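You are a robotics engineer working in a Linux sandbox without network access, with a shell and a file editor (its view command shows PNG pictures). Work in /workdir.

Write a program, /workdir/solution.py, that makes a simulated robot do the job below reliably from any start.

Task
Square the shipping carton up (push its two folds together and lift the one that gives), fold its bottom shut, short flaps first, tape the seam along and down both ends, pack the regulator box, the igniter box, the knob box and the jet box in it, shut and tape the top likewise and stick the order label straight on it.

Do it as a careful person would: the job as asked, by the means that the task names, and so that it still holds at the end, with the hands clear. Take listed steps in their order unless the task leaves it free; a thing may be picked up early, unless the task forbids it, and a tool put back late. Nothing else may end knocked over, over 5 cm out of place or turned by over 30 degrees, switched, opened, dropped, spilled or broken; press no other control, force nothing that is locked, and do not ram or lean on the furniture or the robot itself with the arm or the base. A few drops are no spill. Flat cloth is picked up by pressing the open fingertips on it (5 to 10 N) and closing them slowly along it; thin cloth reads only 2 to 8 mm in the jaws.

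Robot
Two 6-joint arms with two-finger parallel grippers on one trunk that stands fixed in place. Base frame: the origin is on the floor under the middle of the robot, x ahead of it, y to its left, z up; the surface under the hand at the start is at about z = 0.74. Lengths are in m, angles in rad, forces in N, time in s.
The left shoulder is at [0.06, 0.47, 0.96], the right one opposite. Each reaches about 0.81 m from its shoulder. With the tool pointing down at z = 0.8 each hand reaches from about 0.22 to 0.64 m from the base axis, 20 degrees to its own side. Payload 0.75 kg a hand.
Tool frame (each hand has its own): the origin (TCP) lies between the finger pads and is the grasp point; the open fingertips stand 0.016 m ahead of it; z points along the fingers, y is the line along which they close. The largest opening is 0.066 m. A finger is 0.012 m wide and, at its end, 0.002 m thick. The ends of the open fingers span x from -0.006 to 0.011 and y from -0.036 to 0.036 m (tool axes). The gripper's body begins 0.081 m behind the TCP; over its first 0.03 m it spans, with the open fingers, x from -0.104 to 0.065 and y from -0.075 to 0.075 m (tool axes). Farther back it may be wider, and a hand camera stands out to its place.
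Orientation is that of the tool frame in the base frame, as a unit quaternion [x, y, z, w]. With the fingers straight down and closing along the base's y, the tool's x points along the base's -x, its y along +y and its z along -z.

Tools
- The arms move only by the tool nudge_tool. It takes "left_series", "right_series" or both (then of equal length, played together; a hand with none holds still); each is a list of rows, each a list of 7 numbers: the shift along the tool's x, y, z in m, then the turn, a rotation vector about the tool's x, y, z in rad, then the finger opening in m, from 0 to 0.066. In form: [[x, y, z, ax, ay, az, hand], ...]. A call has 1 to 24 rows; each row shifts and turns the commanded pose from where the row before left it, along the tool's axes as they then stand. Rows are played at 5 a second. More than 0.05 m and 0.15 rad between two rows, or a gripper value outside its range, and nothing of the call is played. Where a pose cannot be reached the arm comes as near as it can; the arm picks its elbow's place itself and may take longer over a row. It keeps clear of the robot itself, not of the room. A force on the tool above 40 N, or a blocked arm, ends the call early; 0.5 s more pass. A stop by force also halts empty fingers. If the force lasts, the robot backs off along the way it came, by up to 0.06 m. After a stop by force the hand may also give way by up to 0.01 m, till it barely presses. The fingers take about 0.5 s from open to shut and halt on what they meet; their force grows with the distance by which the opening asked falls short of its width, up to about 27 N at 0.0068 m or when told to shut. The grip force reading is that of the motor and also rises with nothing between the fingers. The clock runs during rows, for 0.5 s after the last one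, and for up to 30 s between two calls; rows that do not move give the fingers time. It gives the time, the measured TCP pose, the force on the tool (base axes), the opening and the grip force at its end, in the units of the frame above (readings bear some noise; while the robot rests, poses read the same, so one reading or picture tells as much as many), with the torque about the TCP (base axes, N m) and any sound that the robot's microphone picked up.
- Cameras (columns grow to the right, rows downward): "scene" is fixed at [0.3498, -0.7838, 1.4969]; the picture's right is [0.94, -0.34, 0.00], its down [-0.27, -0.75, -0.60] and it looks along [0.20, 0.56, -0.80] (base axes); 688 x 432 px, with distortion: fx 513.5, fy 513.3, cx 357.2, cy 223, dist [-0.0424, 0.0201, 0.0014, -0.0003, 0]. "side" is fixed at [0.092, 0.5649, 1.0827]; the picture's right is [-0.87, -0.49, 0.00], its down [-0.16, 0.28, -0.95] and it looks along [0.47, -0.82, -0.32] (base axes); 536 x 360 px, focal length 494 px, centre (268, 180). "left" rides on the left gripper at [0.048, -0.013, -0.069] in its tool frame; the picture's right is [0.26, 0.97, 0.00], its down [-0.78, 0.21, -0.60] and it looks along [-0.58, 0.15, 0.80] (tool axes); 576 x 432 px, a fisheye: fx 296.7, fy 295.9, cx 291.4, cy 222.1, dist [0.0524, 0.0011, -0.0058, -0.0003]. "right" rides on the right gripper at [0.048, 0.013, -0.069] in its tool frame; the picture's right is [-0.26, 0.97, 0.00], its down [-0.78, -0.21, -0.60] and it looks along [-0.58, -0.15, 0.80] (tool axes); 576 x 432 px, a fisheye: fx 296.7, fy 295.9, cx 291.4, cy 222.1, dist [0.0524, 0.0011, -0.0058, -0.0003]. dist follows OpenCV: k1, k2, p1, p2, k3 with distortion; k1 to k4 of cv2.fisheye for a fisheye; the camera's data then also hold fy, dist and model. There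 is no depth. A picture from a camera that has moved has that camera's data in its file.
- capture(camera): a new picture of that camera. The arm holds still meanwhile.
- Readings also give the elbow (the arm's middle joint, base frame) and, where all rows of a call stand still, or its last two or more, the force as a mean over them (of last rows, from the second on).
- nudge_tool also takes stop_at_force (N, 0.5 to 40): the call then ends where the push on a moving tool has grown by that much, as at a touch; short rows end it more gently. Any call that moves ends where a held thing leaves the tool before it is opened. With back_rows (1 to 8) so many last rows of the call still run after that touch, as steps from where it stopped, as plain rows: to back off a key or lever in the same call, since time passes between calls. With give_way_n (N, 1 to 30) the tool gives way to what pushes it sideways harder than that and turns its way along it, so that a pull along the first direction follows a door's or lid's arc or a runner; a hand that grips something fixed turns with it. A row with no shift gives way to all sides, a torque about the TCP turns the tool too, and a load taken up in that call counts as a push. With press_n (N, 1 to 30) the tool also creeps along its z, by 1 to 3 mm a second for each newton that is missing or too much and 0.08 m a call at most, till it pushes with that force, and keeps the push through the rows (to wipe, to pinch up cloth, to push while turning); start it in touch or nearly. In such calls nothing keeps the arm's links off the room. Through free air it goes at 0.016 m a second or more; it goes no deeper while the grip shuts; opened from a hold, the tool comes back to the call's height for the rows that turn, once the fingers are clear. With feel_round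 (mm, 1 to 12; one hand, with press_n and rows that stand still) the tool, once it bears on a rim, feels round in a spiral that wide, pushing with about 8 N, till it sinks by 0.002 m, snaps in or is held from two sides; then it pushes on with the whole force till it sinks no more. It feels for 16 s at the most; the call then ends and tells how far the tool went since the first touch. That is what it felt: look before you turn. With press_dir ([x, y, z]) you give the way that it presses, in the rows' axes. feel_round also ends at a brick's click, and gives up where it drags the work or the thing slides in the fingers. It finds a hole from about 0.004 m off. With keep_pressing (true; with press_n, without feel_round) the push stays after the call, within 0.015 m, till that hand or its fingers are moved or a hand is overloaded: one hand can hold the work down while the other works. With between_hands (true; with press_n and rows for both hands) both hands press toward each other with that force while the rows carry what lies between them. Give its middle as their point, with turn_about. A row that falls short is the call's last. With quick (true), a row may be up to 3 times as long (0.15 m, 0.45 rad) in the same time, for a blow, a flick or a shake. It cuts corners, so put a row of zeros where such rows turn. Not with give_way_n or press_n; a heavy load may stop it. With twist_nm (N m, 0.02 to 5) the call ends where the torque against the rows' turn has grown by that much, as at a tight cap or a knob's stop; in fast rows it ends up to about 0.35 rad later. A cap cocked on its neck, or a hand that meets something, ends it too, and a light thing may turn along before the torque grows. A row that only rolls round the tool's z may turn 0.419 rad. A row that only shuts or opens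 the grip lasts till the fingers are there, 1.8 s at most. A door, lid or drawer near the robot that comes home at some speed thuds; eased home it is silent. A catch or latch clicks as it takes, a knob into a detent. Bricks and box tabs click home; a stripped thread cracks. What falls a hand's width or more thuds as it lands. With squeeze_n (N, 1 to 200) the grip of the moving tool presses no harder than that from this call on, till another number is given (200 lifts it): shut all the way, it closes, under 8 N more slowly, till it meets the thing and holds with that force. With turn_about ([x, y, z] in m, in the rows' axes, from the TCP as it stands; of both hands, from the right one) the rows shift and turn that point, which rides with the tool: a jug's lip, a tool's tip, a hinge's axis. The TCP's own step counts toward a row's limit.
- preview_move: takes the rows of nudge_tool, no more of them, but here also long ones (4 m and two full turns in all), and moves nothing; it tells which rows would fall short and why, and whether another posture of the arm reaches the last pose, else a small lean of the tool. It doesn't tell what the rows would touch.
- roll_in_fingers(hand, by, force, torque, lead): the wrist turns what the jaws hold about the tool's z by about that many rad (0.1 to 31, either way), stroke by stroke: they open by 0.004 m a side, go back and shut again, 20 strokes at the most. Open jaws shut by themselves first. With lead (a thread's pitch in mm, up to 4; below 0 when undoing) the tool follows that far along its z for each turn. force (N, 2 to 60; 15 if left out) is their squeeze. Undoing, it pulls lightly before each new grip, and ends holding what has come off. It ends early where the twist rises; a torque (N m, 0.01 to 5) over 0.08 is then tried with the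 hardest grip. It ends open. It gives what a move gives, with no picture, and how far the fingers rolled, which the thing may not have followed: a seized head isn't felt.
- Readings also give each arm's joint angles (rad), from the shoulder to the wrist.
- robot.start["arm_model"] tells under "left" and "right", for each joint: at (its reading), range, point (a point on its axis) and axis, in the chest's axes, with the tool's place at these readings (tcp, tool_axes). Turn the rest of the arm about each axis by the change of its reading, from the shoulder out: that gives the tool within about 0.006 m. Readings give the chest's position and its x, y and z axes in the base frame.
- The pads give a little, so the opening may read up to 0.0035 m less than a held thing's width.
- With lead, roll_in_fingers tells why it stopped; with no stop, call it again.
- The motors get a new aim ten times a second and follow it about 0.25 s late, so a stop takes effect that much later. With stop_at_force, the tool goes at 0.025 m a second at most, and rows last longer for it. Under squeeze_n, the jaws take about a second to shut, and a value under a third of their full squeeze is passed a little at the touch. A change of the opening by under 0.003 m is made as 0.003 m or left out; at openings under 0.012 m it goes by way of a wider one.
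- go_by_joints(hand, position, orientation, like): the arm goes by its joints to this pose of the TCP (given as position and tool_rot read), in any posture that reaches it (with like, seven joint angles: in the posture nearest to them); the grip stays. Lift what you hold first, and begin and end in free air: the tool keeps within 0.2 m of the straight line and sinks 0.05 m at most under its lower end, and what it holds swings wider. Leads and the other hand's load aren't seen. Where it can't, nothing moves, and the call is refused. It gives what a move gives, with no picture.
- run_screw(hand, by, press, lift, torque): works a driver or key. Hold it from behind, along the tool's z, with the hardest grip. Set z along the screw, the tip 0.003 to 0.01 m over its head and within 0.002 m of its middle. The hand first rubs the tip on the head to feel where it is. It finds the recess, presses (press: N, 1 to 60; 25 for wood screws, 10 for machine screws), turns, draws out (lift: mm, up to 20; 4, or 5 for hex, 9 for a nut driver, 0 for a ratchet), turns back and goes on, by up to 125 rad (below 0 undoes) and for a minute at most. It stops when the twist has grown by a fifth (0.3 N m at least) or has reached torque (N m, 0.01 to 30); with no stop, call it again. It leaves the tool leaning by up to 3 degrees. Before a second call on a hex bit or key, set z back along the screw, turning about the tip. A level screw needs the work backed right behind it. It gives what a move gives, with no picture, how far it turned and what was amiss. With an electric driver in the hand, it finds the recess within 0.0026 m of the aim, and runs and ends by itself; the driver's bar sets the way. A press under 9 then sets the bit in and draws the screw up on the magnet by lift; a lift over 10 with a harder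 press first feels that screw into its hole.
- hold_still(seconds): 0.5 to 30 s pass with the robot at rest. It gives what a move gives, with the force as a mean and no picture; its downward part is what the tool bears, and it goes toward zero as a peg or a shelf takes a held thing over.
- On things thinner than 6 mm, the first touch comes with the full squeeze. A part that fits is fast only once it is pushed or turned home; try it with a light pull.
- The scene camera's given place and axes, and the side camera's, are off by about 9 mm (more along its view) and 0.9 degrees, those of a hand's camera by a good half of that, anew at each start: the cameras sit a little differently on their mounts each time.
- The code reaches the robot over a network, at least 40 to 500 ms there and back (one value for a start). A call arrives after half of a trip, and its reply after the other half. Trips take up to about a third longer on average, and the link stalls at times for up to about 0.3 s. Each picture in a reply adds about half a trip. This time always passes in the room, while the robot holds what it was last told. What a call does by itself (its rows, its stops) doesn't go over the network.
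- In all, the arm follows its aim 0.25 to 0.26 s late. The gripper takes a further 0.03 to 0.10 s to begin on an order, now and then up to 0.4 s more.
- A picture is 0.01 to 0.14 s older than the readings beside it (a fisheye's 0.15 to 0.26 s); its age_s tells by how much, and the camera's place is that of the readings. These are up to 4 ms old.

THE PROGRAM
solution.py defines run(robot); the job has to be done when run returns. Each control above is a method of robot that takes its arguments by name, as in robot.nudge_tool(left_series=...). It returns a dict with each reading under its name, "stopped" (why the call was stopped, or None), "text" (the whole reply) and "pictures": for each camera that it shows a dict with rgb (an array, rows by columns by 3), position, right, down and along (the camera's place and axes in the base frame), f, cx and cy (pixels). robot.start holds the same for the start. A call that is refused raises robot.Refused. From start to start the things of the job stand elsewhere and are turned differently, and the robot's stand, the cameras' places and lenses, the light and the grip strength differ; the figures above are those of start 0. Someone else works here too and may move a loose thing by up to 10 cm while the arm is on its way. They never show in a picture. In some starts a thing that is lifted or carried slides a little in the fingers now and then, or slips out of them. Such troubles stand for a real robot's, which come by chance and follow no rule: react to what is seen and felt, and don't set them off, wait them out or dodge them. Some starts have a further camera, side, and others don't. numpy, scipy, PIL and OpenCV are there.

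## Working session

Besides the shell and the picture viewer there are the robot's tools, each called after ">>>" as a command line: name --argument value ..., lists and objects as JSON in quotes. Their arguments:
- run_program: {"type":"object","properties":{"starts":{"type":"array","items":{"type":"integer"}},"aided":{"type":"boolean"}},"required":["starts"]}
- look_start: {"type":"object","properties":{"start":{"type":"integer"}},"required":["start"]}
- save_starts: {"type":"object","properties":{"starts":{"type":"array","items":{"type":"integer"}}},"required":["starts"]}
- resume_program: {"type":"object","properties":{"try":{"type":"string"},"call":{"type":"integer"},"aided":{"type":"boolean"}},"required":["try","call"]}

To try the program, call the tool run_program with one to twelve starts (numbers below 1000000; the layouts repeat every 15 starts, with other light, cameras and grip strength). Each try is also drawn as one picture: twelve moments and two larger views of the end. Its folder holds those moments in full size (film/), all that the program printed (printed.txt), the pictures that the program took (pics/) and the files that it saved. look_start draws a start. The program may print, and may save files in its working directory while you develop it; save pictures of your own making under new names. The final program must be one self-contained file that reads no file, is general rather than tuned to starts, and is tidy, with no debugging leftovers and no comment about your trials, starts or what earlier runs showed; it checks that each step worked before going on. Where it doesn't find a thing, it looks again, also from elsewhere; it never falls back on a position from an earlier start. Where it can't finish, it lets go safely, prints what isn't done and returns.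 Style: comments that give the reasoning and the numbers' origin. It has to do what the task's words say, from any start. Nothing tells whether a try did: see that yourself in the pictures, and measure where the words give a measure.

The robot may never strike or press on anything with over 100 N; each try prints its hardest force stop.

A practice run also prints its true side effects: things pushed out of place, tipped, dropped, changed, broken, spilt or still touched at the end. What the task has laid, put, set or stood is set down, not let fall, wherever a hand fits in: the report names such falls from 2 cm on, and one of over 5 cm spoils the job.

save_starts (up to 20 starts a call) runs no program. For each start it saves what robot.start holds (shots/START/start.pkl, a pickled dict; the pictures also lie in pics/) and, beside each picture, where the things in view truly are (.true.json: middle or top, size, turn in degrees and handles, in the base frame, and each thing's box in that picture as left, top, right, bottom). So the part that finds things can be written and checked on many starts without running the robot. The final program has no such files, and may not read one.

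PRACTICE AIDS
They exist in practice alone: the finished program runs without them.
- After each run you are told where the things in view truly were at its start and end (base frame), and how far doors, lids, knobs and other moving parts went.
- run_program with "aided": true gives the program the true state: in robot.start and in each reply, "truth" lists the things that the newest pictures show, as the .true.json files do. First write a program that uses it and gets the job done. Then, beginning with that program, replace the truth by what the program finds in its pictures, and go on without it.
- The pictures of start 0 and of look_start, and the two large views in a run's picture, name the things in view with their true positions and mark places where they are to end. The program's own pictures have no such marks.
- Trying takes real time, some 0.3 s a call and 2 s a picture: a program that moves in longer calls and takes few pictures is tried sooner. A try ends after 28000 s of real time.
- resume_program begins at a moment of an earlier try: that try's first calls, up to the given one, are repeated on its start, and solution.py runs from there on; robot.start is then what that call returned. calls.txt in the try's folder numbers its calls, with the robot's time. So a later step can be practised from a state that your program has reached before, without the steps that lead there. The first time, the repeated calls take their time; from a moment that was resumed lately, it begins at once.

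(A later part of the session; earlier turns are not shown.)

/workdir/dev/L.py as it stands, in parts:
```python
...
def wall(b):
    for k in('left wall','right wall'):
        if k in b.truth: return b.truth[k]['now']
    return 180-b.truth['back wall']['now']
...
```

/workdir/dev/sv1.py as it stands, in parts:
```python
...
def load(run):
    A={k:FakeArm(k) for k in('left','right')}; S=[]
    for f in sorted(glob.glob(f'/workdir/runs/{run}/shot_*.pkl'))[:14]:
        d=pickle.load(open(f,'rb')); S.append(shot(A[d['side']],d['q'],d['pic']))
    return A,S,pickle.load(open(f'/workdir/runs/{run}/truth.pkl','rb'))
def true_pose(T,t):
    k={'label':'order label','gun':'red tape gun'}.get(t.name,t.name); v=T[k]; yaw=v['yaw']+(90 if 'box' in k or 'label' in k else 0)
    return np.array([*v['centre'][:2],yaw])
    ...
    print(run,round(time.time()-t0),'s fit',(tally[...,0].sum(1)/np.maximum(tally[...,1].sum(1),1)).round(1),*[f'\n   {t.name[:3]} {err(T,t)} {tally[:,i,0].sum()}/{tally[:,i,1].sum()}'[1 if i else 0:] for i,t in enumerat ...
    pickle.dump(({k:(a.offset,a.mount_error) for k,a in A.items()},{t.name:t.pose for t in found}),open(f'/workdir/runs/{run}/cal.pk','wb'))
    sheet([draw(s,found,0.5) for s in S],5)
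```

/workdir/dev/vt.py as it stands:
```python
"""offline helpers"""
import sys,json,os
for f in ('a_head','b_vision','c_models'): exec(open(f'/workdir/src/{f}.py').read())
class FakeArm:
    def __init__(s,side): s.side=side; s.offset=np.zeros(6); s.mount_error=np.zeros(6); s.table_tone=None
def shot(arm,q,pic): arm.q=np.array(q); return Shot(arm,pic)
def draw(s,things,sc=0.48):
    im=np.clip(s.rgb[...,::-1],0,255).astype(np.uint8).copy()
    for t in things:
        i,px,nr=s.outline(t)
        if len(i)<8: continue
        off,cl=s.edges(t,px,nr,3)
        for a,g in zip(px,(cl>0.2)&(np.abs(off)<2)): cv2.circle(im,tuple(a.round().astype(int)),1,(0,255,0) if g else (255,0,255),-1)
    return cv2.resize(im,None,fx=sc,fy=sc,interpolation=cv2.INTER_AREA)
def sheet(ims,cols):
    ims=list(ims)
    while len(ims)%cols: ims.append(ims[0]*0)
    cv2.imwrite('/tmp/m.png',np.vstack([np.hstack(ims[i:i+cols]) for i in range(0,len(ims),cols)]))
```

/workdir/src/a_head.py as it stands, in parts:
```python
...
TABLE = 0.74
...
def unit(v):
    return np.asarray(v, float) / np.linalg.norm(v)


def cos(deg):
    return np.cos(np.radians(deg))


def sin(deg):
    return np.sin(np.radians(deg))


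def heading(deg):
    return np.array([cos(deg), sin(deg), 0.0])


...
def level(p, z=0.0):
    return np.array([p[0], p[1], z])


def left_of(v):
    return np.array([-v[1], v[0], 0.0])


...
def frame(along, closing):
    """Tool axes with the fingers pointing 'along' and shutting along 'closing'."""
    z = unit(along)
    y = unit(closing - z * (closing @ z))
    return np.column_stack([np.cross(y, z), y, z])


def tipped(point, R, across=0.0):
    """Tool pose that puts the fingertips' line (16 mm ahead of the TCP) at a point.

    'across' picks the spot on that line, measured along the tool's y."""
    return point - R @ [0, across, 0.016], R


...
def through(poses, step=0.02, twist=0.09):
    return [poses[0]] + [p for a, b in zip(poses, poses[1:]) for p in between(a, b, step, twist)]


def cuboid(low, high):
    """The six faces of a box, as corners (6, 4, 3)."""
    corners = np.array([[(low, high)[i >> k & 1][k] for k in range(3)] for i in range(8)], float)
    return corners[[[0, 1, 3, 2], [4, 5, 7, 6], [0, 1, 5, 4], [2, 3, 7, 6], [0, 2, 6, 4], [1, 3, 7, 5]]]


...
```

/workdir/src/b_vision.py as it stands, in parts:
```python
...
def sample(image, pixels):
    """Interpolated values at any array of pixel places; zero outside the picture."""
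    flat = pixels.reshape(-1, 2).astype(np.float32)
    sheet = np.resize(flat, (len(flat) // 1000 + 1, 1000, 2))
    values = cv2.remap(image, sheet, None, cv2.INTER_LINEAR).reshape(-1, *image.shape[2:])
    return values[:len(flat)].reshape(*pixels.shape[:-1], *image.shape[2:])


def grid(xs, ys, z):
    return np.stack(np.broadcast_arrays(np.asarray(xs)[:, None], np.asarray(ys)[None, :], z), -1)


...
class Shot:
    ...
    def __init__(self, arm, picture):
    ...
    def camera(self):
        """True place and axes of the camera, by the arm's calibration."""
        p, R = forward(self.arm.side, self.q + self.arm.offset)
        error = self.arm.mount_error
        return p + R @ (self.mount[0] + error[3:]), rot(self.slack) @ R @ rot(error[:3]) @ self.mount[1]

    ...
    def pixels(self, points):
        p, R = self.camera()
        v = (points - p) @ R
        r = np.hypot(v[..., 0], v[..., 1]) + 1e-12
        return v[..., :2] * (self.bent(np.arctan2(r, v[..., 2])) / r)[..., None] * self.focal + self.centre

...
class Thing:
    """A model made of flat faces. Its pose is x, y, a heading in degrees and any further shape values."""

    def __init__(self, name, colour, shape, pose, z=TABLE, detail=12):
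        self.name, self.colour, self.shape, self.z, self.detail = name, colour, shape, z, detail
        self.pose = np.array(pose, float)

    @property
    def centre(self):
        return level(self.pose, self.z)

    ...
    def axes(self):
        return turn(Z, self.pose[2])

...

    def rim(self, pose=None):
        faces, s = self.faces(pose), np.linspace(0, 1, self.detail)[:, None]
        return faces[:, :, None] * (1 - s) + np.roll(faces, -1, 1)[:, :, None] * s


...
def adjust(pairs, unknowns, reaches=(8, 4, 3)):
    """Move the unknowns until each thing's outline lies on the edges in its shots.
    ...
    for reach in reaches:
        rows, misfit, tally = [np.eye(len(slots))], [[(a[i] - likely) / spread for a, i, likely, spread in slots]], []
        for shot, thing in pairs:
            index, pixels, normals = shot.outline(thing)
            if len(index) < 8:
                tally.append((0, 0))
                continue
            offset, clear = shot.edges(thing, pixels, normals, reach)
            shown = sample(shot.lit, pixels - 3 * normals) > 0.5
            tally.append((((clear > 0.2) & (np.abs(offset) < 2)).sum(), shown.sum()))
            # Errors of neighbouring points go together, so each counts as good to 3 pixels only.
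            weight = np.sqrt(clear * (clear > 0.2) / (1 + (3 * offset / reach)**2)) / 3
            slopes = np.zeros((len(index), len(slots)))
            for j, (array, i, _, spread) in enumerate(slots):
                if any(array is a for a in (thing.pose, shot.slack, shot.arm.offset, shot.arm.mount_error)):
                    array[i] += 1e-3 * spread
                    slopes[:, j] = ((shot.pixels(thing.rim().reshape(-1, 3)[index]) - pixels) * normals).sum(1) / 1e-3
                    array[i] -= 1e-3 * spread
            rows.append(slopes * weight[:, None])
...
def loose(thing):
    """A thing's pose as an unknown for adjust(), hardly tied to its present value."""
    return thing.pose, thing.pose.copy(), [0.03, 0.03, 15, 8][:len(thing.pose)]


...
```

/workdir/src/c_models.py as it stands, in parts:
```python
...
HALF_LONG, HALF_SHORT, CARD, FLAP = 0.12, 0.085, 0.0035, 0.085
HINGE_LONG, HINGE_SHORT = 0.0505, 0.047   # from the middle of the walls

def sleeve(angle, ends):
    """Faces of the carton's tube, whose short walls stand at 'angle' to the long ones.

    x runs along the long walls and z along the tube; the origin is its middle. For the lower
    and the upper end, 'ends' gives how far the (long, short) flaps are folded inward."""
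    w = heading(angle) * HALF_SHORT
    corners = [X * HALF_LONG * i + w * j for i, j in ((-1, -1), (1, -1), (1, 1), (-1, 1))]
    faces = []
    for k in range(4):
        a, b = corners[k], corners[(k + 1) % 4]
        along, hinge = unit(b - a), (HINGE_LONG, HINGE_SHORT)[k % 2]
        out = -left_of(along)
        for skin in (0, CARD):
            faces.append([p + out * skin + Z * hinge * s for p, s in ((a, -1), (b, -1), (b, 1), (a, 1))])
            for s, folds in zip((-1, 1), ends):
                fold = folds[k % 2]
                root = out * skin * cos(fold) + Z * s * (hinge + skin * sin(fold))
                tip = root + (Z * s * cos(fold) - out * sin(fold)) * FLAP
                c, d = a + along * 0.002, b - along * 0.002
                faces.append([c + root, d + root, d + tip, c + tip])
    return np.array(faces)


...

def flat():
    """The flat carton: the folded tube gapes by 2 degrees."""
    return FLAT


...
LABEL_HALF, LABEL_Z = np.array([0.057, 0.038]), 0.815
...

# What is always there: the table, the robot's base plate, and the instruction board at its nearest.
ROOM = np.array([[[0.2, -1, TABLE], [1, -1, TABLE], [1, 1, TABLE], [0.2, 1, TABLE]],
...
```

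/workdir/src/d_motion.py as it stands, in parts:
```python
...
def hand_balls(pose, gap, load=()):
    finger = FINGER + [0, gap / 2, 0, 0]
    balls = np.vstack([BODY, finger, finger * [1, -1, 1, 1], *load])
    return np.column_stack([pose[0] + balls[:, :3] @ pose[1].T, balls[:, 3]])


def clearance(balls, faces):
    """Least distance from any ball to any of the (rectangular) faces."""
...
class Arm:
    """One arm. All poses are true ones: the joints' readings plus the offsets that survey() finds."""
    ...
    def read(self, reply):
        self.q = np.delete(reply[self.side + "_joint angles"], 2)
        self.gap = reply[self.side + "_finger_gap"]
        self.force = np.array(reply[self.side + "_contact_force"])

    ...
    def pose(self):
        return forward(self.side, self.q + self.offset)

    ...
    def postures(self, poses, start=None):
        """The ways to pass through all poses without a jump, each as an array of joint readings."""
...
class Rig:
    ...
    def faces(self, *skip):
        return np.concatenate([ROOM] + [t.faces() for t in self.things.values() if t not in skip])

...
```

```bash
cd /workdir; python3 - <<'E'
s=open('src/b_vision.py').read()
s=s.replace('''            shown = sample(shot.lit, pixels - 3 * normals) > 0.5
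            tally.append((((clear > 0.2) & (np.abs(offset) < 2)).sum(), shown.sum()))
''','''            fits = (clear > 0.2) & (np.abs(offset) < 2)
            tally.append((fits.sum(), (fits | (sample(shot.lit, pixels - 3 * normals) > 0.5)).sum()))
''')
open('src/b_vision.py','w').write(s)
E
python3 dev/sv1.py 061_start{2,3,4,5,6,7}
```

```text
061_start2 6 s fit [0.9 0.7 0.8 0.9 1.  1.  0.9 0.9 0.7 0.8 0.9 0.9 1.  0.8] 
   car [-5.5  0.2 -0.2] 1669/1906    kno [-4.7 -1.7 -1. ] 284/364    lab [-4.7 -3.1 -0.4] 325/326    reg [-3.4 -1.2 -0.2] 251/312    ign [-2.9 -1.5 -0.7] 267/334    jet [-3.1 -2.7 -0.4] 218/282
061_start3 6 s fit [0.9 0.4 0.8 0.9 0.8 1.  0.9 0.8 0.8 0.8 0.8 0.9 0.9 0.8] 
   car [-8.5  2.1  0.2] 1640/1910    reg [-7.6  0.  -0.7] 247/328    kno [-8.4  0.1  0.1] 281/401    lab [-9.  -0.9 -0.2] 309/315    ign [-6.8 -0.3  0.3] 256/307    jet [-8.2 -1.2  0.3] 201/260
061_start4 5 s fit [0.9 0.8 0.8 0.8 0.8 0.9 0.7 1.  0.9 0.9 0.9 0.9 0.9 0.9] 
   car [ 0.5 -1.   0.1] 1821/2026    lab [ 0.1 -4.1  0. ] 291/298    reg [ 1.4 -2.8 -0.4] 342/381    ign [ 1.9 -4.1 -0.3] 244/297    kno [ 0.8 -3.5  0.4] 251/321    jet [ 0.9 -3.7 -0.1] 190/244
not aligned
061_start5 5 s fit [0.9 0.7 0.9 1.  0.9 1.  0.9 0.9 0.8 0.8 0.8 0.9 0.9 0.8] 
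   reg [-8.8 -4.2 -0.9] 361/388    car [-11.3  -3.1  -0.5] 1731/1930    ign [-7.5 -3.8 -0.6] 251/301    kno [-10.   -5.   -0.5] 270/370    jet [-7.9 -5.1 -1.2] 226/288    lab [-8.8 -6.4 -0.6] 307/309
061_start6 5 s fit [0.9 0.4 0.7 0.9 0.9 0.8 0.8 0.9 0.9 0.9 0.9 0.9 0.9 0.8] 
   car [-3.9 -2.5  0.3] 1684/2007    reg [-3.  -4.4 -0. ] 282/302    kno [-3.7 -3.8 -0.5] 279/347    lab [-4.9 -3.8 -0.5] 312/316    ign [-3.3 -3.6  0.1] 232/281    jet [-3.2 -4.1 -0.2] 135/179
061_start7 6 s fit [0.8 0.4 0.6 0.7 0.7 1.  0.8 0.9 0.8 0.9 0.9 0.8 0.9 0.8] 
   car [-3.6  4.1  0.2] 1587/1916    kno [-3.9  2.   0.1] 228/355    lab [-4.9  0.8 -0.1] 272/273    reg [-3.2  1.5 -0. ] 237/313    jet [-3.9  1.3 -0.1] 233/286    ign [-2.7  0.5  0.1] 166/207
```

View /tmp/m.png

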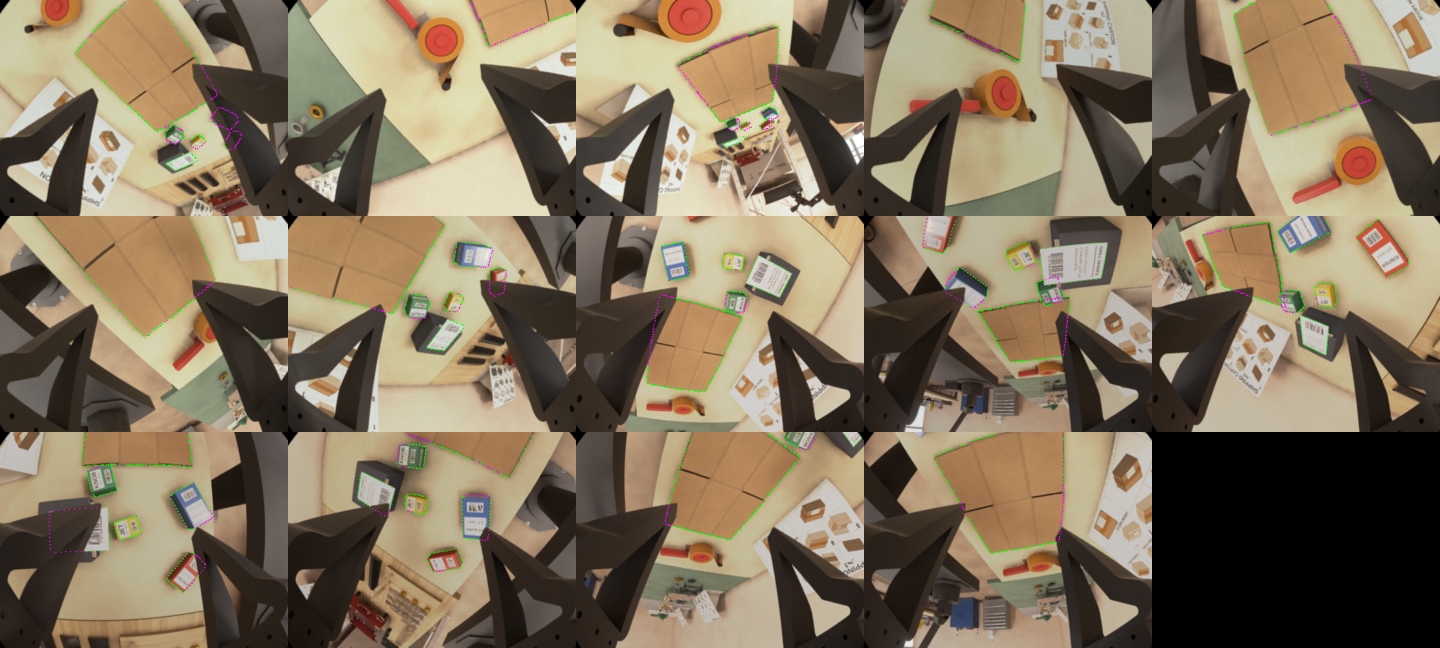

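```bash
cd /workdir; cat > dev/map1.py <<'E'
__name__='x'; exec(open('/workdir/dev/sv1.py').read())
ims=[]
for run in sys.argv[1:]:
    A,S,T=load(run); cal,poses=pickle.load(open(f'/workdir/runs/{run}/cal.pk','rb'))
    for k in A: A[k].offset,A[k].mount_error=cal[k]
    P=grid(np.arange(0.9,0.15,-0.0033),np.arange(0.6,-0.9,-0.0033),TABLE); acc=0; w=0
    for s in S:
        px=s.pixels(P); c=s.camera()[0]; k=sample(s.lit,px)*((c[2]-TABLE)/np.linalg.norm(P-c,axis=-1))**8; acc=acc+sample(s.rgb,px)*k[...,None]; w=w+k[...,None]
    im=(acc/(w+1e-9))[...,::-1].astype(np.uint8).copy()
    for x in np.arange(0.2,0.9,0.1):
        for y in np.arange(-0.8,0.6,0.1): cv2.circle(im,(int((0.6-y)/0.0033),int((0.9-x)/0.0033)),2 if abs(y)<0.01 or abs(x-0.5)<0.01 else 1,(255,0,0),-1)
    cv2.putText(im,run[9:],(3,14),0,0.5,(0,255,255)); ims.append(im)
sheet(ims,3)
E
python3 dev/map1.py 061_start{0,1,2,3,4,5,6,7}
```

```text
(no output)
```

View /tmp/m.png

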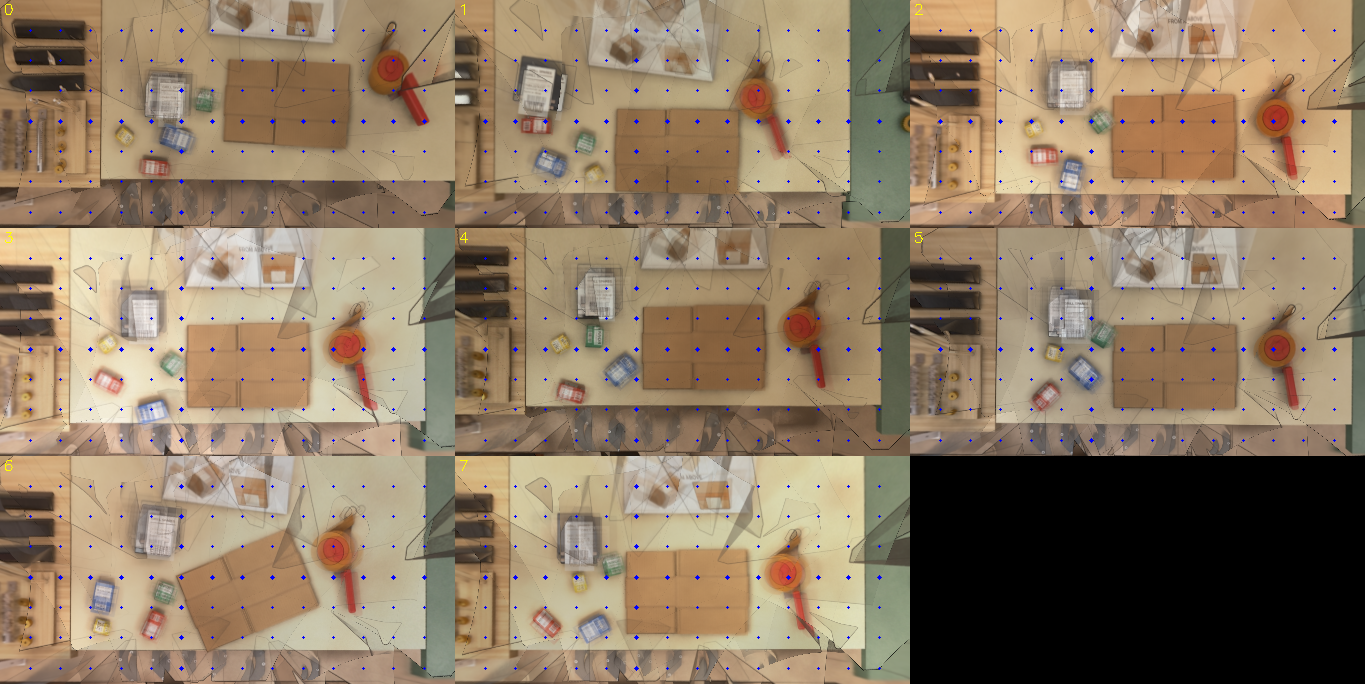

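```bash
cd /workdir; cat > dev/gm1.py <<'E'
__name__='x'; exec(open('/workdir/dev/sv1.py').read())
def gun(r,hz,ha,hb,a0,b0,b1,z0,z1):
    k=np.arange(0,361,22.5); rim=np.array([[ha,hb,hz]+heading(a)*r for a in k])
    disc=np.array([[[ha,hb,hz],rim[i],rim[i+1],rim[i+2]] for i in range(0,16,2)])
    return np.concatenate([disc,cuboid((a0,b0,z0),(-0.028,b1,z1))])
def board(w,h,lean):
    up=(X*sin(lean)+Z*cos(lean))*h
    return np.array([[-Y*w/2,Y*w/2,Y*w/2+up,-Y*w/2+up]])
ims=[]
for run,bp in zip(sys.argv[1:],((0.77,-0.3,-3),(0.655,-0.05,-7),(0.705,-0.275,0),(0.705,-0.225,0))):
    A,S,T=load(run); cal,poses=pickle.load(open(f'/workdir/runs/{run}/cal.pk','rb'))
    for k in A: A[k].offset,A[k].mount_error=cal[k]
    e=poses['carton'][:2]-T['carton']['centre'][:2]
    g=Thing('gun','red',gun,[0,0,0,0.038,0.055,0.033,0.009,-0.1535,-0.028,-0.006,0.015,0.043]); g.pose[:3]=true_pose(T,g)+[*e,0]
    t=adjust([(s,g) for s in S[:7]],[(g.pose,g.pose.copy(),[0.0003,0.0003,0.2]+[0.005]*9)],(8,6,4,3,3))
    print(run,(g.pose[3:]*1000).round(1),t.sum(0),T['red tape gun'].get('size'))
    b=Thing('board','paper',board,[*bp,0.41,0.3,25],detail=40)
    for sp in range(3): t=adjust([(s,b) for s in S],[(b.pose,b.pose.copy(),[0.02,0.02,3,0.02,0.03,8])],(20,12,8,4))
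    print('   board',b.pose,t.sum(0))
    ims+=[draw(s,[g,b],0.6) for s in (S[0],S[1],S[3],S[13])]
sheet(ims[:8],4)
E
python3 dev/gm1.py 061_start{0,1,2,3}
```

```text
061_start0 [  38.6   54.    35.6   11.4 -152.4  -24.9   -5.4   14.8   43.8] [160 176] [0.307, 0.125, 0.058]
   board [ 0.776 -0.292 -4.619  0.418  0.299 28.511] [734 755]
061_start1 [  38.1   54.2   35.1   11.5 -150.4  -24.2   -4.2   15.1   42.4] [339 421] [0.307, 0.125, 0.058]
   board [ 0.661 -0.043 -7.35   0.42   0.301 29.016] [852 905]
061_start2 [  38.4   53.4   34.7   11.1 -152.   -25.9   -6.1   14.1   43.1] [273 317] [0.307, 0.125, 0.058]
   board [ 0.711 -0.27  -0.316  0.418  0.3   28.906] [742 776]
061_start3 [  37.7   52.    37.7   11.6 -149.6  -26.9   -7.3   11.8   40.1] [295 357] [0.307, 0.125, 0.058]
   board [ 0.708 -0.217 -0.293  0.418  0.298 29.4  ] [742 799]
```

View /tmp/m.png

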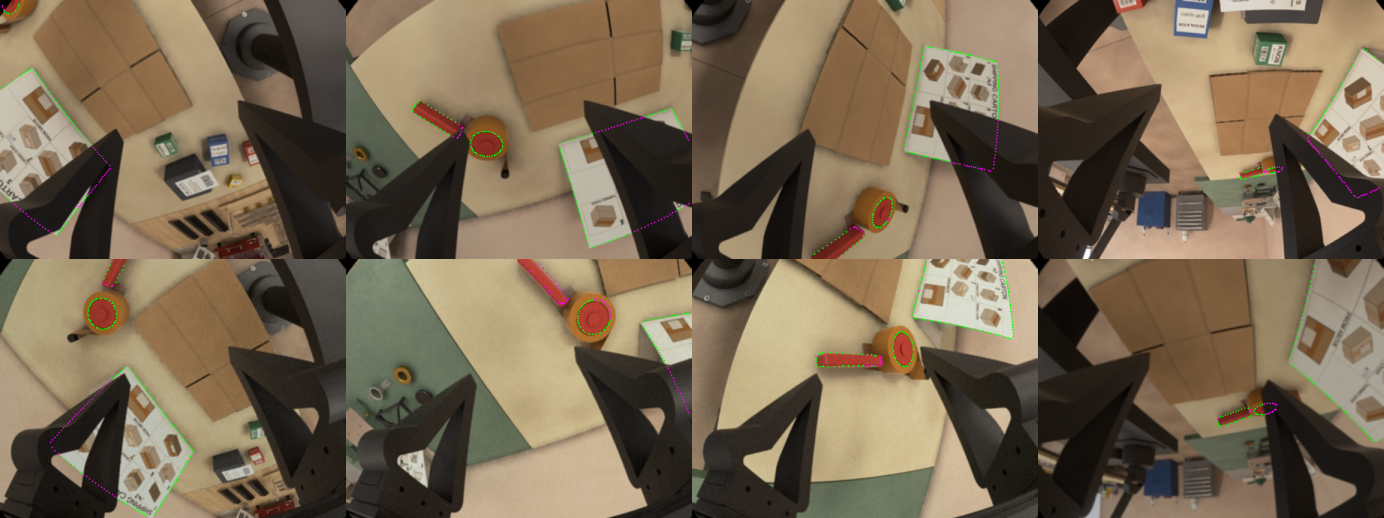

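```bash
cd /workdir; grep -l "gun roller" runs/*/log.txt | tail -4; f=$(grep -l "gun roller" runs/*/log.txt | tail -1); r=$(basename $(dirname $f) | cut -c1-3); RUN=$r dev/lg "." 170 | grep -B14 -A42 -m1 "gun roller" | grep -v ">>" | cut -c1-170
```

```text
runs/044_start8/log.txt
runs/046_start8/log.txt
runs/047_start8/log.txt
runs/048_start8/log.txt
112 l [0.465 -0.113 0.945] miss [2 -5 33] [-4 -2 0] F [4 -8 18] g 65.4
113 r [0.599 -0.224 1.038] miss [6 -12 3] [-2 -3 0] F [13 -3 -4] g 22.0
 gun roller [-134 0 869] lean -14 roll -1 yaw 1 F [13 -3 -4] [] []
114 r [0.599 -0.222 1.082] miss [6 -10 0] [-2 -3 0] F [5 -3 -9] g 22.4 heard: rip, rip
 gun roller [-133 1 913] lean -14 roll -1 yaw 0 F [5 -3 -9] [] ['heard: rip, rip']
116 r [0.518 -0.149 1.122] miss [-2 1 16] [1 -1 -1] F [6 3 2] g 21.7 heard: rip
 gun roller [-68 -7 942] lean 0 roll -2 yaw 1 F [6 3 2] [] ['heard: rip']
117 l [0.462 -0.106 0.973] miss [-1 1 -3] [0 0 0] F [0 0 -4] g 65.7
118 l [0.482 -0.028 0.96] miss [1 0 0] [0 0 0] F [-11 8 -1] g 0.0
119 l [0.483 -0.034 0.944] miss [2 -6 29] [-3 -1 0] F [-8 5 14] g 0.0
122 r [0.272 0.067 1.075] miss [1 4 11] [-1 -3 0] F [0 -6 0] g 22.0 heard: rip, rip
 gun roller [107 -7 939] lean 51 roll -1 yaw 0 F [0 -6 0] [] ['heard: rip, rip']
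123 l [0.45 -0.072 0.943] miss [1 -6 31] [-3 -1 0] F [-4 6 14] g 0.0
124 r [0.256 0.076 1.058] miss [-11 9 -4] [2 0 0] F [-4 13 -5] g 22.4 heard: rip
 gun roller [137 -3 913] lean 46 roll -2 yaw 1 F [-4 13 -5] [] ['heard: rip']
125 r [0.259 0.075 1.019] miss [-8 8 0] [2 0 0] F [-4 4 -1] g 22.4 heard: rip
 gun roller [137 -4 873] lean 46 roll -2 yaw 2 F [-4 4 -1] [] ['heard: rip']
127 r [0.299 0.042 1.054] miss [-5 6 -2] [0 0 0] F [-1 7 -6] g 22.4
 gun roller [173 -3 874] lean 16 roll 0 yaw 0 F [-1 7 -6] [] []
128 r [0.324 0.021 1.061] miss [-3 5 2] [0 -1 0] F [2 8 -4] g 22.4
 gun roller [177 -1 880] lean 5 roll 1 yaw 1 F [2 8 -4] [] []
129 r [0.295 0.046 1.06] miss [-1 4 1] [0 -1 -1] F [-1 -7 -6] g 22.0
 gun roller [217 -1 880] lean 4 roll 1 yaw 1 F [-1 -7 -6] [] []
130 r [0.264 0.072 1.059] miss [-2 4 0] [0 -1 0] F [-1 -8 -6] g 22.0 heard: snap
 gun roller [256 0 880] lean 5 roll 1 yaw 1 F [-1 -8 -6] [] ['heard: snap']
UNREACHABLE left [0.4811 -0.0281 1.0123]
131 l [0.475 -0.036 1.004] miss [-6 -8 -9] [-1 -1 0] F [-1 0 2] g 0.0 left hand out of reach, approached as far as the arm can: row 6 (row 6: the arm is stretched; short 
SAVED a 048_start8 call 159
132 r [0.261 0.076 1.176] miss [-3 3 -4] [-1 0 0] F [-2 -10 -8] g 22.0
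133 r [0.435 -0.524 1.165] miss [5 -4 -10] [2 1 0] F [-5 4 -7] g 22.0
136 r [0.432 -0.518 0.906] miss [2 2 -8] [1 1 0] F [0 0 1] g 22.0
{'name': 'red tape gun', 'centre': [0.456, -0.492, 0.874], 'size': [0.307, 0.125, 0.058], 'yaw': 18.0, 'tilt': 52, 'foot_top_z': [0.734, 1.013], 'handles': [[0.407, -0.52
137 r [0.575 -0.622 0.768] miss [1 2 3] [0 0 1] F [-6 3 1] g 22.0
{'name': 'red tape gun', 'centre': [0.611, -0.592, 0.771], 'size': [0.307, 0.125, 0.058], 'yaw': 19.0, 'tilt': 1, 'foot_top_z': [0.739, 0.803], 'handles': [[0.528, -0.638
139 jaws ('r', 49.8, 0.1)
```

```bash
cd /workdir; grep -h -A3 "^(array" runs/04*/log.txt | cut -c1-120 | head -16; grep -h -B3 "^(array" runs/04*/log.txt | cut -c1-150| head -8; python3 -c "
import numpy as np; t=np.radians(35); print(np.sin(t),np.cos(t))"; ls runs/04[4-8]*/pics | grep right | head; grep -l "^(array" runs/04*/log.txt
```

```text
(array([-0.0426, -0.0161, -0.0052]), array([[ 0.8389,  0.0254,  0.5437],
       [ 0.0213, -0.9997,  0.0138],
       [ 0.5439, -0.    , -0.8392]]))
108 r [ 0.648 -0.257  1.023] miss [-0.  1.  0.] [0. 0. 0.] F [12.  1. -4.] g 21.7
105 r [ 0.428 -0.521  0.989] miss [-2. -1. -4.] [ 0.  1. -0.] F [-4.  4. -5.] g 21.7
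106 r [ 0.651 -0.263  1.016] miss [-0. -0. -7.] [-2.  1.  0.] F [-12.  -0.  -5.] g 21.7
107 r [ 0.651 -0.265  1.016] miss [-0. -2. -6.] [-0.  0.  0.] F [11.  1. -4.] g 21.7
(array([-0.0426, -0.0161, -0.0052]), array([[ 0.8389,  0.0254,  0.5437],
0.573576436351046 0.8191520442889918
000_right.json
000_right.png
220_right.json
220_right.png
221_right.json
221_right.png
221_right.json
221_right.png
runs/040_start8/log.txt
```

```bash
cd /workdir; python3 - <<'E'
s=open('src/c_models.py').read()
a=s.index("def sleeve("); b=s.index("def flat(")
s=s[:a]+'''def sleeve(angle, lower, upper):
    """Faces of the carton's tube, whose short walls stand at 'angle' to the long ones.

    x runs along the long walls and z along the tube; the origin is its middle. 'lower' and 'upper'
    give how far the flaps at each end are folded inward, for the walls at -y, +x, +y and -x."""
    w = heading(angle) * HALF_SHORT
    corners = [X * HALF_LONG * i + w * j for i, j in ((-1, -1), (1, -1), (1, 1), (-1, 1))]
    faces = []
    for k in range(4):
        a, b = corners[k], corners[(k + 1) % 4]
        along, hinge = unit(b - a), (HINGE_LONG, HINGE_SHORT)[k % 2]
        out = -left_of(along)
        for skin in (0, CARD):
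            faces.append([p + out * skin + Z * hinge * s for p, s in ((a, -1), (b, -1), (b, 1), (a, 1))])
            for s, fold in ((-1, lower[k]), (1, upper[k])):
                root = out * skin * cos(fold) + Z * s * (hinge + skin * sin(fold))
                tip = root + (Z * s * cos(fold) - out * sin(fold)) * FLAP
                c, d = a + along * 0.002, b - along * 0.002
                faces.append([c + root, d + root, d + tip, c + tip])
    return np.array(faces)


def lying(angle):
    """The tube on a long wall; the origin lies under the middle of that wall."""
    faces = sleeve(angle, [0] * 4, [0] * 4) + heading(angle) * HALF_SHORT + Y * CARD
    return faces[..., [0, 2, 1]]


def standing(upright, centre, course, flaps=(0, 0, 0, 0)):
    """The squared carton: upright on its shut bottom, or bottom up on the edges of its top flaps.
    After place and heading, its pose holds the walls' angle and the folds of the upper flaps."""
    lower = [90 if upright else 0] * 4
    return Thing("carton", "card", lambda angle, *upper: sleeve(angle, lower, upper), [*centre[:2], course, 90, *flaps],
                 TABLE + HINGE_LONG + (0.002 if upright else FLAP), detail=20)


'''+s[b:]
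a=s.index("# What is always there")
s=s[:a]+'''
# The label lies on a black feeder and sticks out of its front by 24 mm.
FEEDER = cuboid((-0.033, -0.06, TABLE - LABEL_Z), (0.085, 0.06, 0))

# The tape gun lying on its side; x runs from the handle to the head. Only the red parts,
# the handle and the face of the roll's hub, are fitted.
GUN_HALF, HUB = 0.029, np.array([0.033, 0.009, 0.025])
ROLLER = np.array([0.1415, -0.0505, 0])   # the pressing roller, 12 mm in radius
GUN_RED = np.concatenate([cuboid((-0.1535, -0.028, -0.015), (-0.028, -0.008, 0.014)),
                          [[HUB] + [HUB + heading(a + 22.5 * k) * 0.038 for k in range(3)] for a in range(0, 360, 45)]])
GUN_BULK = np.concatenate([cuboid((-0.021, -0.045, -GUN_HALF), (0.087, 0.063, GUN_HALF)),
                           cuboid((0.08, -0.063, -GUN_HALF), (0.154, -0.01, GUN_HALF))])

# What is always there: the table, the robot's base plate, and the instruction board
# (an A3 sheet that leans back by 30 degrees), taken as near as the carton leaves room for.
ROOM = np.array([[[0.2, -1, TABLE], [1, -1, TABLE], [1, 1, TABLE], [0.2, 1, TABLE]],
                 [[-0.3, -0.7, 0.83], [0.15, -0.7, 0.83], [0.15, 0.7, 0.83], [-0.3, 0.7, 0.83]],
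                 [[0.64, -0.5, TABLE], [0.64, 0.0, TABLE], [0.79, 0.0, 1.0], [0.79, -0.5, 1.0]]])


'''
open('src/c_models.py','w').write(s)
s=open('src/b_vision.py').read()
s=s.replace('''    def __init__(self, name, colour, shape, pose, z=TABLE, detail=12):
        self.name, self.colour, self.shape, self.z, self.detail = name, colour, shape, z, detail
        self.pose = np.array(pose, float)
''','''    def __init__(self, name, colour, shape, pose, z=TABLE, detail=12, bulk=np.zeros((0, 4, 3))):
        self.name, self.colour, self.shape, self.z, self.detail = name, colour, shape, z, detail
        self.pose, self.bulk = np.array(pose, float), bulk   # bulk: parts of other colours
''')
s=s.replace('''    def rim(self, pose=None):''','''    def solid(self):
        return np.concatenate([self.faces(), self.bulk @ self.axes.T + self.centre])

    def rim(self, pose=None):''')
s=s.replace("[0.03, 0.03, 15, 8][:len(thing.pose)]","[0.03, 0.03, 15, 4, 6, 6, 6, 6][:len(thing.pose)]")
open('src/b_vision.py','w').write(s)
s=open('src/d_motion.py').read()
s=s.replace("[t.faces() for t in self.things.values() if t not in skip]","[t.solid() for t in self.things.values() if t not in skip]")
open('src/d_motion.py','w').write(s)
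E
sed -i "s/('a_head','b_vision','c_models')/('a_head','b_vision','c_models','d_motion')/" dev/vt.py
cat > dev/pk1.py <<'E'
exec(open('/workdir/dev/vt.py').read())
L=Arm('left')
for F,psi in (((0.38,-0.04),90),((0.38,-0.02),90),((0.40,-0.04),110),((0.38,-0.06),110),((0.38,-0.06),90)):
  for sp in (0,-15,-35):
    c=standing(True,F,psi,(sp,0,sp,0)); fa=c.faces(); t=heading(psi); v=-left_of(t); out=[]
    for name,close,slots in (('u',t,(v*-0.033,v*0.047)),('u2',t,(v*0.033,v*-0.047)),('v',v,(t*-0.033,t*0.047)),('v2',v,(t*0.033,t*-0.047))):
      o=[]
      for slot,w in zip(slots,(0.055,0.052)):
        best=(-1,None)
        for k in (1,-1):
          for be in range(-35,36,5):
            R=frame(-Z*cos(be)+left_of(close)*sin(be),close*k); P=c.centre*[1,1,0]+slot+Z*(0.746+0.038-0.02)
            poses=[tipped(P+Z*h,R) for h in np.arange(0,0.19,0.015)]+[tipped(P+Z*0.2,R)]
            if not [q for q in L.postures(poses) if q[:,4].min()>0.2]: continue
            best=max(best,(round(1000*min(clearance(hand_balls(p,0.066)[:11],fa) for p in poses)),be*k),key=lambda b:b[0])
        o.append(best)
      out.append(f'{name}{o}')
    print(F,psi,sp,*out)
E
python3 dev/pk1.py
```

```text
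(0.38, -0.04) 90 0 u[(-1, None), (-1, None)] u2[(-1, None), (-1, None)] v[(10, -30), (-1, None)] v2[(4, -10), (10, -35)]
(0.38, -0.04) 90 -15 u[(-1, None), (3, -35)] u2[(-1, None), (-1, None)] v[(15, -25), (-1, None)] v2[(4, -10), (14, -30)]
(0.38, -0.04) 90 -35 u[(-1, None), (8, -35)] u2[(-1, None), (-1, None)] v[(19, -25), (-1, None)] v2[(4, -10), (16, -30)]
(0.38, -0.02) 90 0 u[(-1, None), (-1, None)] u2[(0, -25), (-1, None)] v[(10, -30), (5, 0)] v2[(10, -5), (10, -35)]
(0.38, -0.02) 90 -15 u[(-1, None), (15, -30)] u2[(11, -25), (-1, None)] v[(16, -20), (5, 0)] v2[(11, -5), (15, -25)]
(0.38, -0.02) 90 -35 u[(-1, None), (15, -30)] u2[(12, -25), (-1, None)] v[(21, -20), (5, 0)] v2[(11, -5), (19, -25)]
(0.4, -0.04) 110 0 u[(-1, None), (-1, None)] u2[(-1, None), (-1, None)] v[(10, -30), (-1, None)] v2[(4, -10), (10, -35)]
(0.4, -0.04) 110 -15 u[(-1, None), (-1, None)] u2[(-1, None), (-1, None)] v[(15, -25), (-1, None)] v2[(4, -10), (14, -30)]
(0.4, -0.04) 110 -35 u[(-1, None), (-1, None)] u2[(-1, None), (-1, None)] v[(19, -25), (-1, None)] v2[(4, -10), (16, -30)]
(0.38, -0.06) 110 0 u[(-1, None), (-1, None)] u2[(-1, None), (-1, None)] v[(10, -30), (-1, None)] v2[(4, -10), (10, -35)]
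(0.38, -0.06) 110 -15 u[(-1, None), (-1, None)] u2[(-1, None), (-1, None)] v[(14, -30), (-1, None)] v2[(4, -10), (14, -30)]
(0.38, -0.06) 110 -35 u[(-1, None), (-1, None)] u2[(-1, None), (-1, None)] v[(16, -30), (-1, None)] v2[(4, -10), (16, -30)]
(0.38, -0.06) 90 0 u[(-1, None), (-1, None)] u2[(-1, None), (-1, None)] v[(10, -30), (-1, None)] v2[(-1, None), (10, -35)]
(0.38, -0.06) 90 -15 u[(-1, None), (-1, None)] u2[(-1, None), (-1, None)] v[(14, -30), (-1, None)] v2[(-1, None), (13, -35)]
(0.38, -0.06) 90 -35 u[(-1, None), (-1, None)] u2[(-1, None), (-1, None)] v[(16, -30), (-1, None)] v2[(-1, None), (13, -35)]
```

```bash
cd /workdir; cat > dev/pk2.py <<'E'
exec(open('/workdir/dev/vt.py').read())
L=Arm('left'); F,psi=(0.39,-0.035),140
for sp,ss in ((0,0),(-20,0),(-35,0),(-35,-30)):
    c=standing(True,F,psi,(sp,ss,sp,ss)); fa=c.faces(); t=heading(psi); v=-left_of(t)
    for yaw in (0,-20,20):
      o=[]
      for s in (-0.06,-0.05,-0.04,-0.03,-0.02,0,0.02,0.03,0.04):
        best=(-1,None); a=heading(psi+yaw)
        for k in (1,-1):
          for be in range(-10,41,5):
            R=frame(-Z*cos(be)-a*sin(be),left_of(a)*k); P=level(c.centre)+t*s+Z*(0.746+0.038-0.02)
            for top in (s,0,0.02):
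              poses=through([tipped(P,R),tipped(P+Z*0.05,R),tipped(P+Z*0.2+t*(top-s),R)],0.015)
              cl=round(1000*min(clearance(hand_balls(p,0.066)[:11],fa) for p in poses))
              if cl>best[0] and [q for q in L.postures(poses) if q[:,4].min()>0.2]: best=(cl,(be,k))
        o.append(f'{best[0]}{best[1] or ""}'.replace(' ',''))
      print(sp,ss,'yaw',yaw,*o)
E
python3 dev/pk2.py
```

```text
0 0 yaw 0 10(20,1) 10(20,1) 10(15,1) 10(15,-1) 10(10,-1) 10(10,-1) 10(10,-1) 7(10,-1) 4(5,-1)
0 0 yaw -20 0(20,-1) 0(20,-1) 3(15,-1) 3(15,-1) 7(10,-1) 7(10,-1) 7(10,-1) 7(10,-1) 8(5,-1)
0 0 yaw 20 -1 -1 0(20,1) 3(15,1) 3(15,1) 3(15,-1) 3(15,-1) 7(10,-1) 8(5,-1)
-20 0 yaw 0 18(20,1) 17(25,-1) 18(20,-1) 18(20,-1) 19(15,-1) 20(10,-1) 17(10,-1) 7(10,-1) 4(5,-1)
-20 0 yaw -20 4(25,-1) 8(20,-1) 9(15,-1) 12(15,-1) 16(10,-1) 16(10,-1) 16(10,-1) 11(10,-1) 8(5,-1)
-20 0 yaw 20 4(25,1) 4(25,1) 8(20,1) 12(15,1) 12(15,-1) 12(15,-1) 12(15,-1) 11(10,-1) 8(5,-1)
-35 0 yaw 0 20(20,1) 19(25,-1) 19(20,-1) 21(20,-1) 22(15,-1) 24(10,-1) 17(10,-1) 7(10,-1) 4(5,-1)
-35 0 yaw -20 8(25,-1) 11(20,-1) 12(20,-1) 17(15,-1) 17(10,-1) 21(10,-1) 21(10,-1) 11(10,-1) 8(5,-1)
-35 0 yaw 20 8(25,1) 8(25,1) 12(20,1) 17(15,-1) 17(15,-1) 17(15,-1) 12(15,-1) 11(10,-1) 8(5,-1)
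-35 -30 yaw 0 21(20,1) 21(20,1) 22(15,1) 22(15,-1) 24(10,-1) 24(10,-1) 18(10,-1) 8(10,-1) 6(5,-1)
-35 -30 yaw -20 12(20,-1) 12(20,-1) 17(15,-1) 17(15,-1) 21(10,-1) 21(10,-1) 21(10,-1) 11(10,-1) 9(5,-1)
-35 -30 yaw 20 8(25,1) 8(25,1) 12(20,1) 17(15,1) 17(15,-1) 17(15,-1) 15(15,-1) 11(10,-1) 9(5,-1)
```

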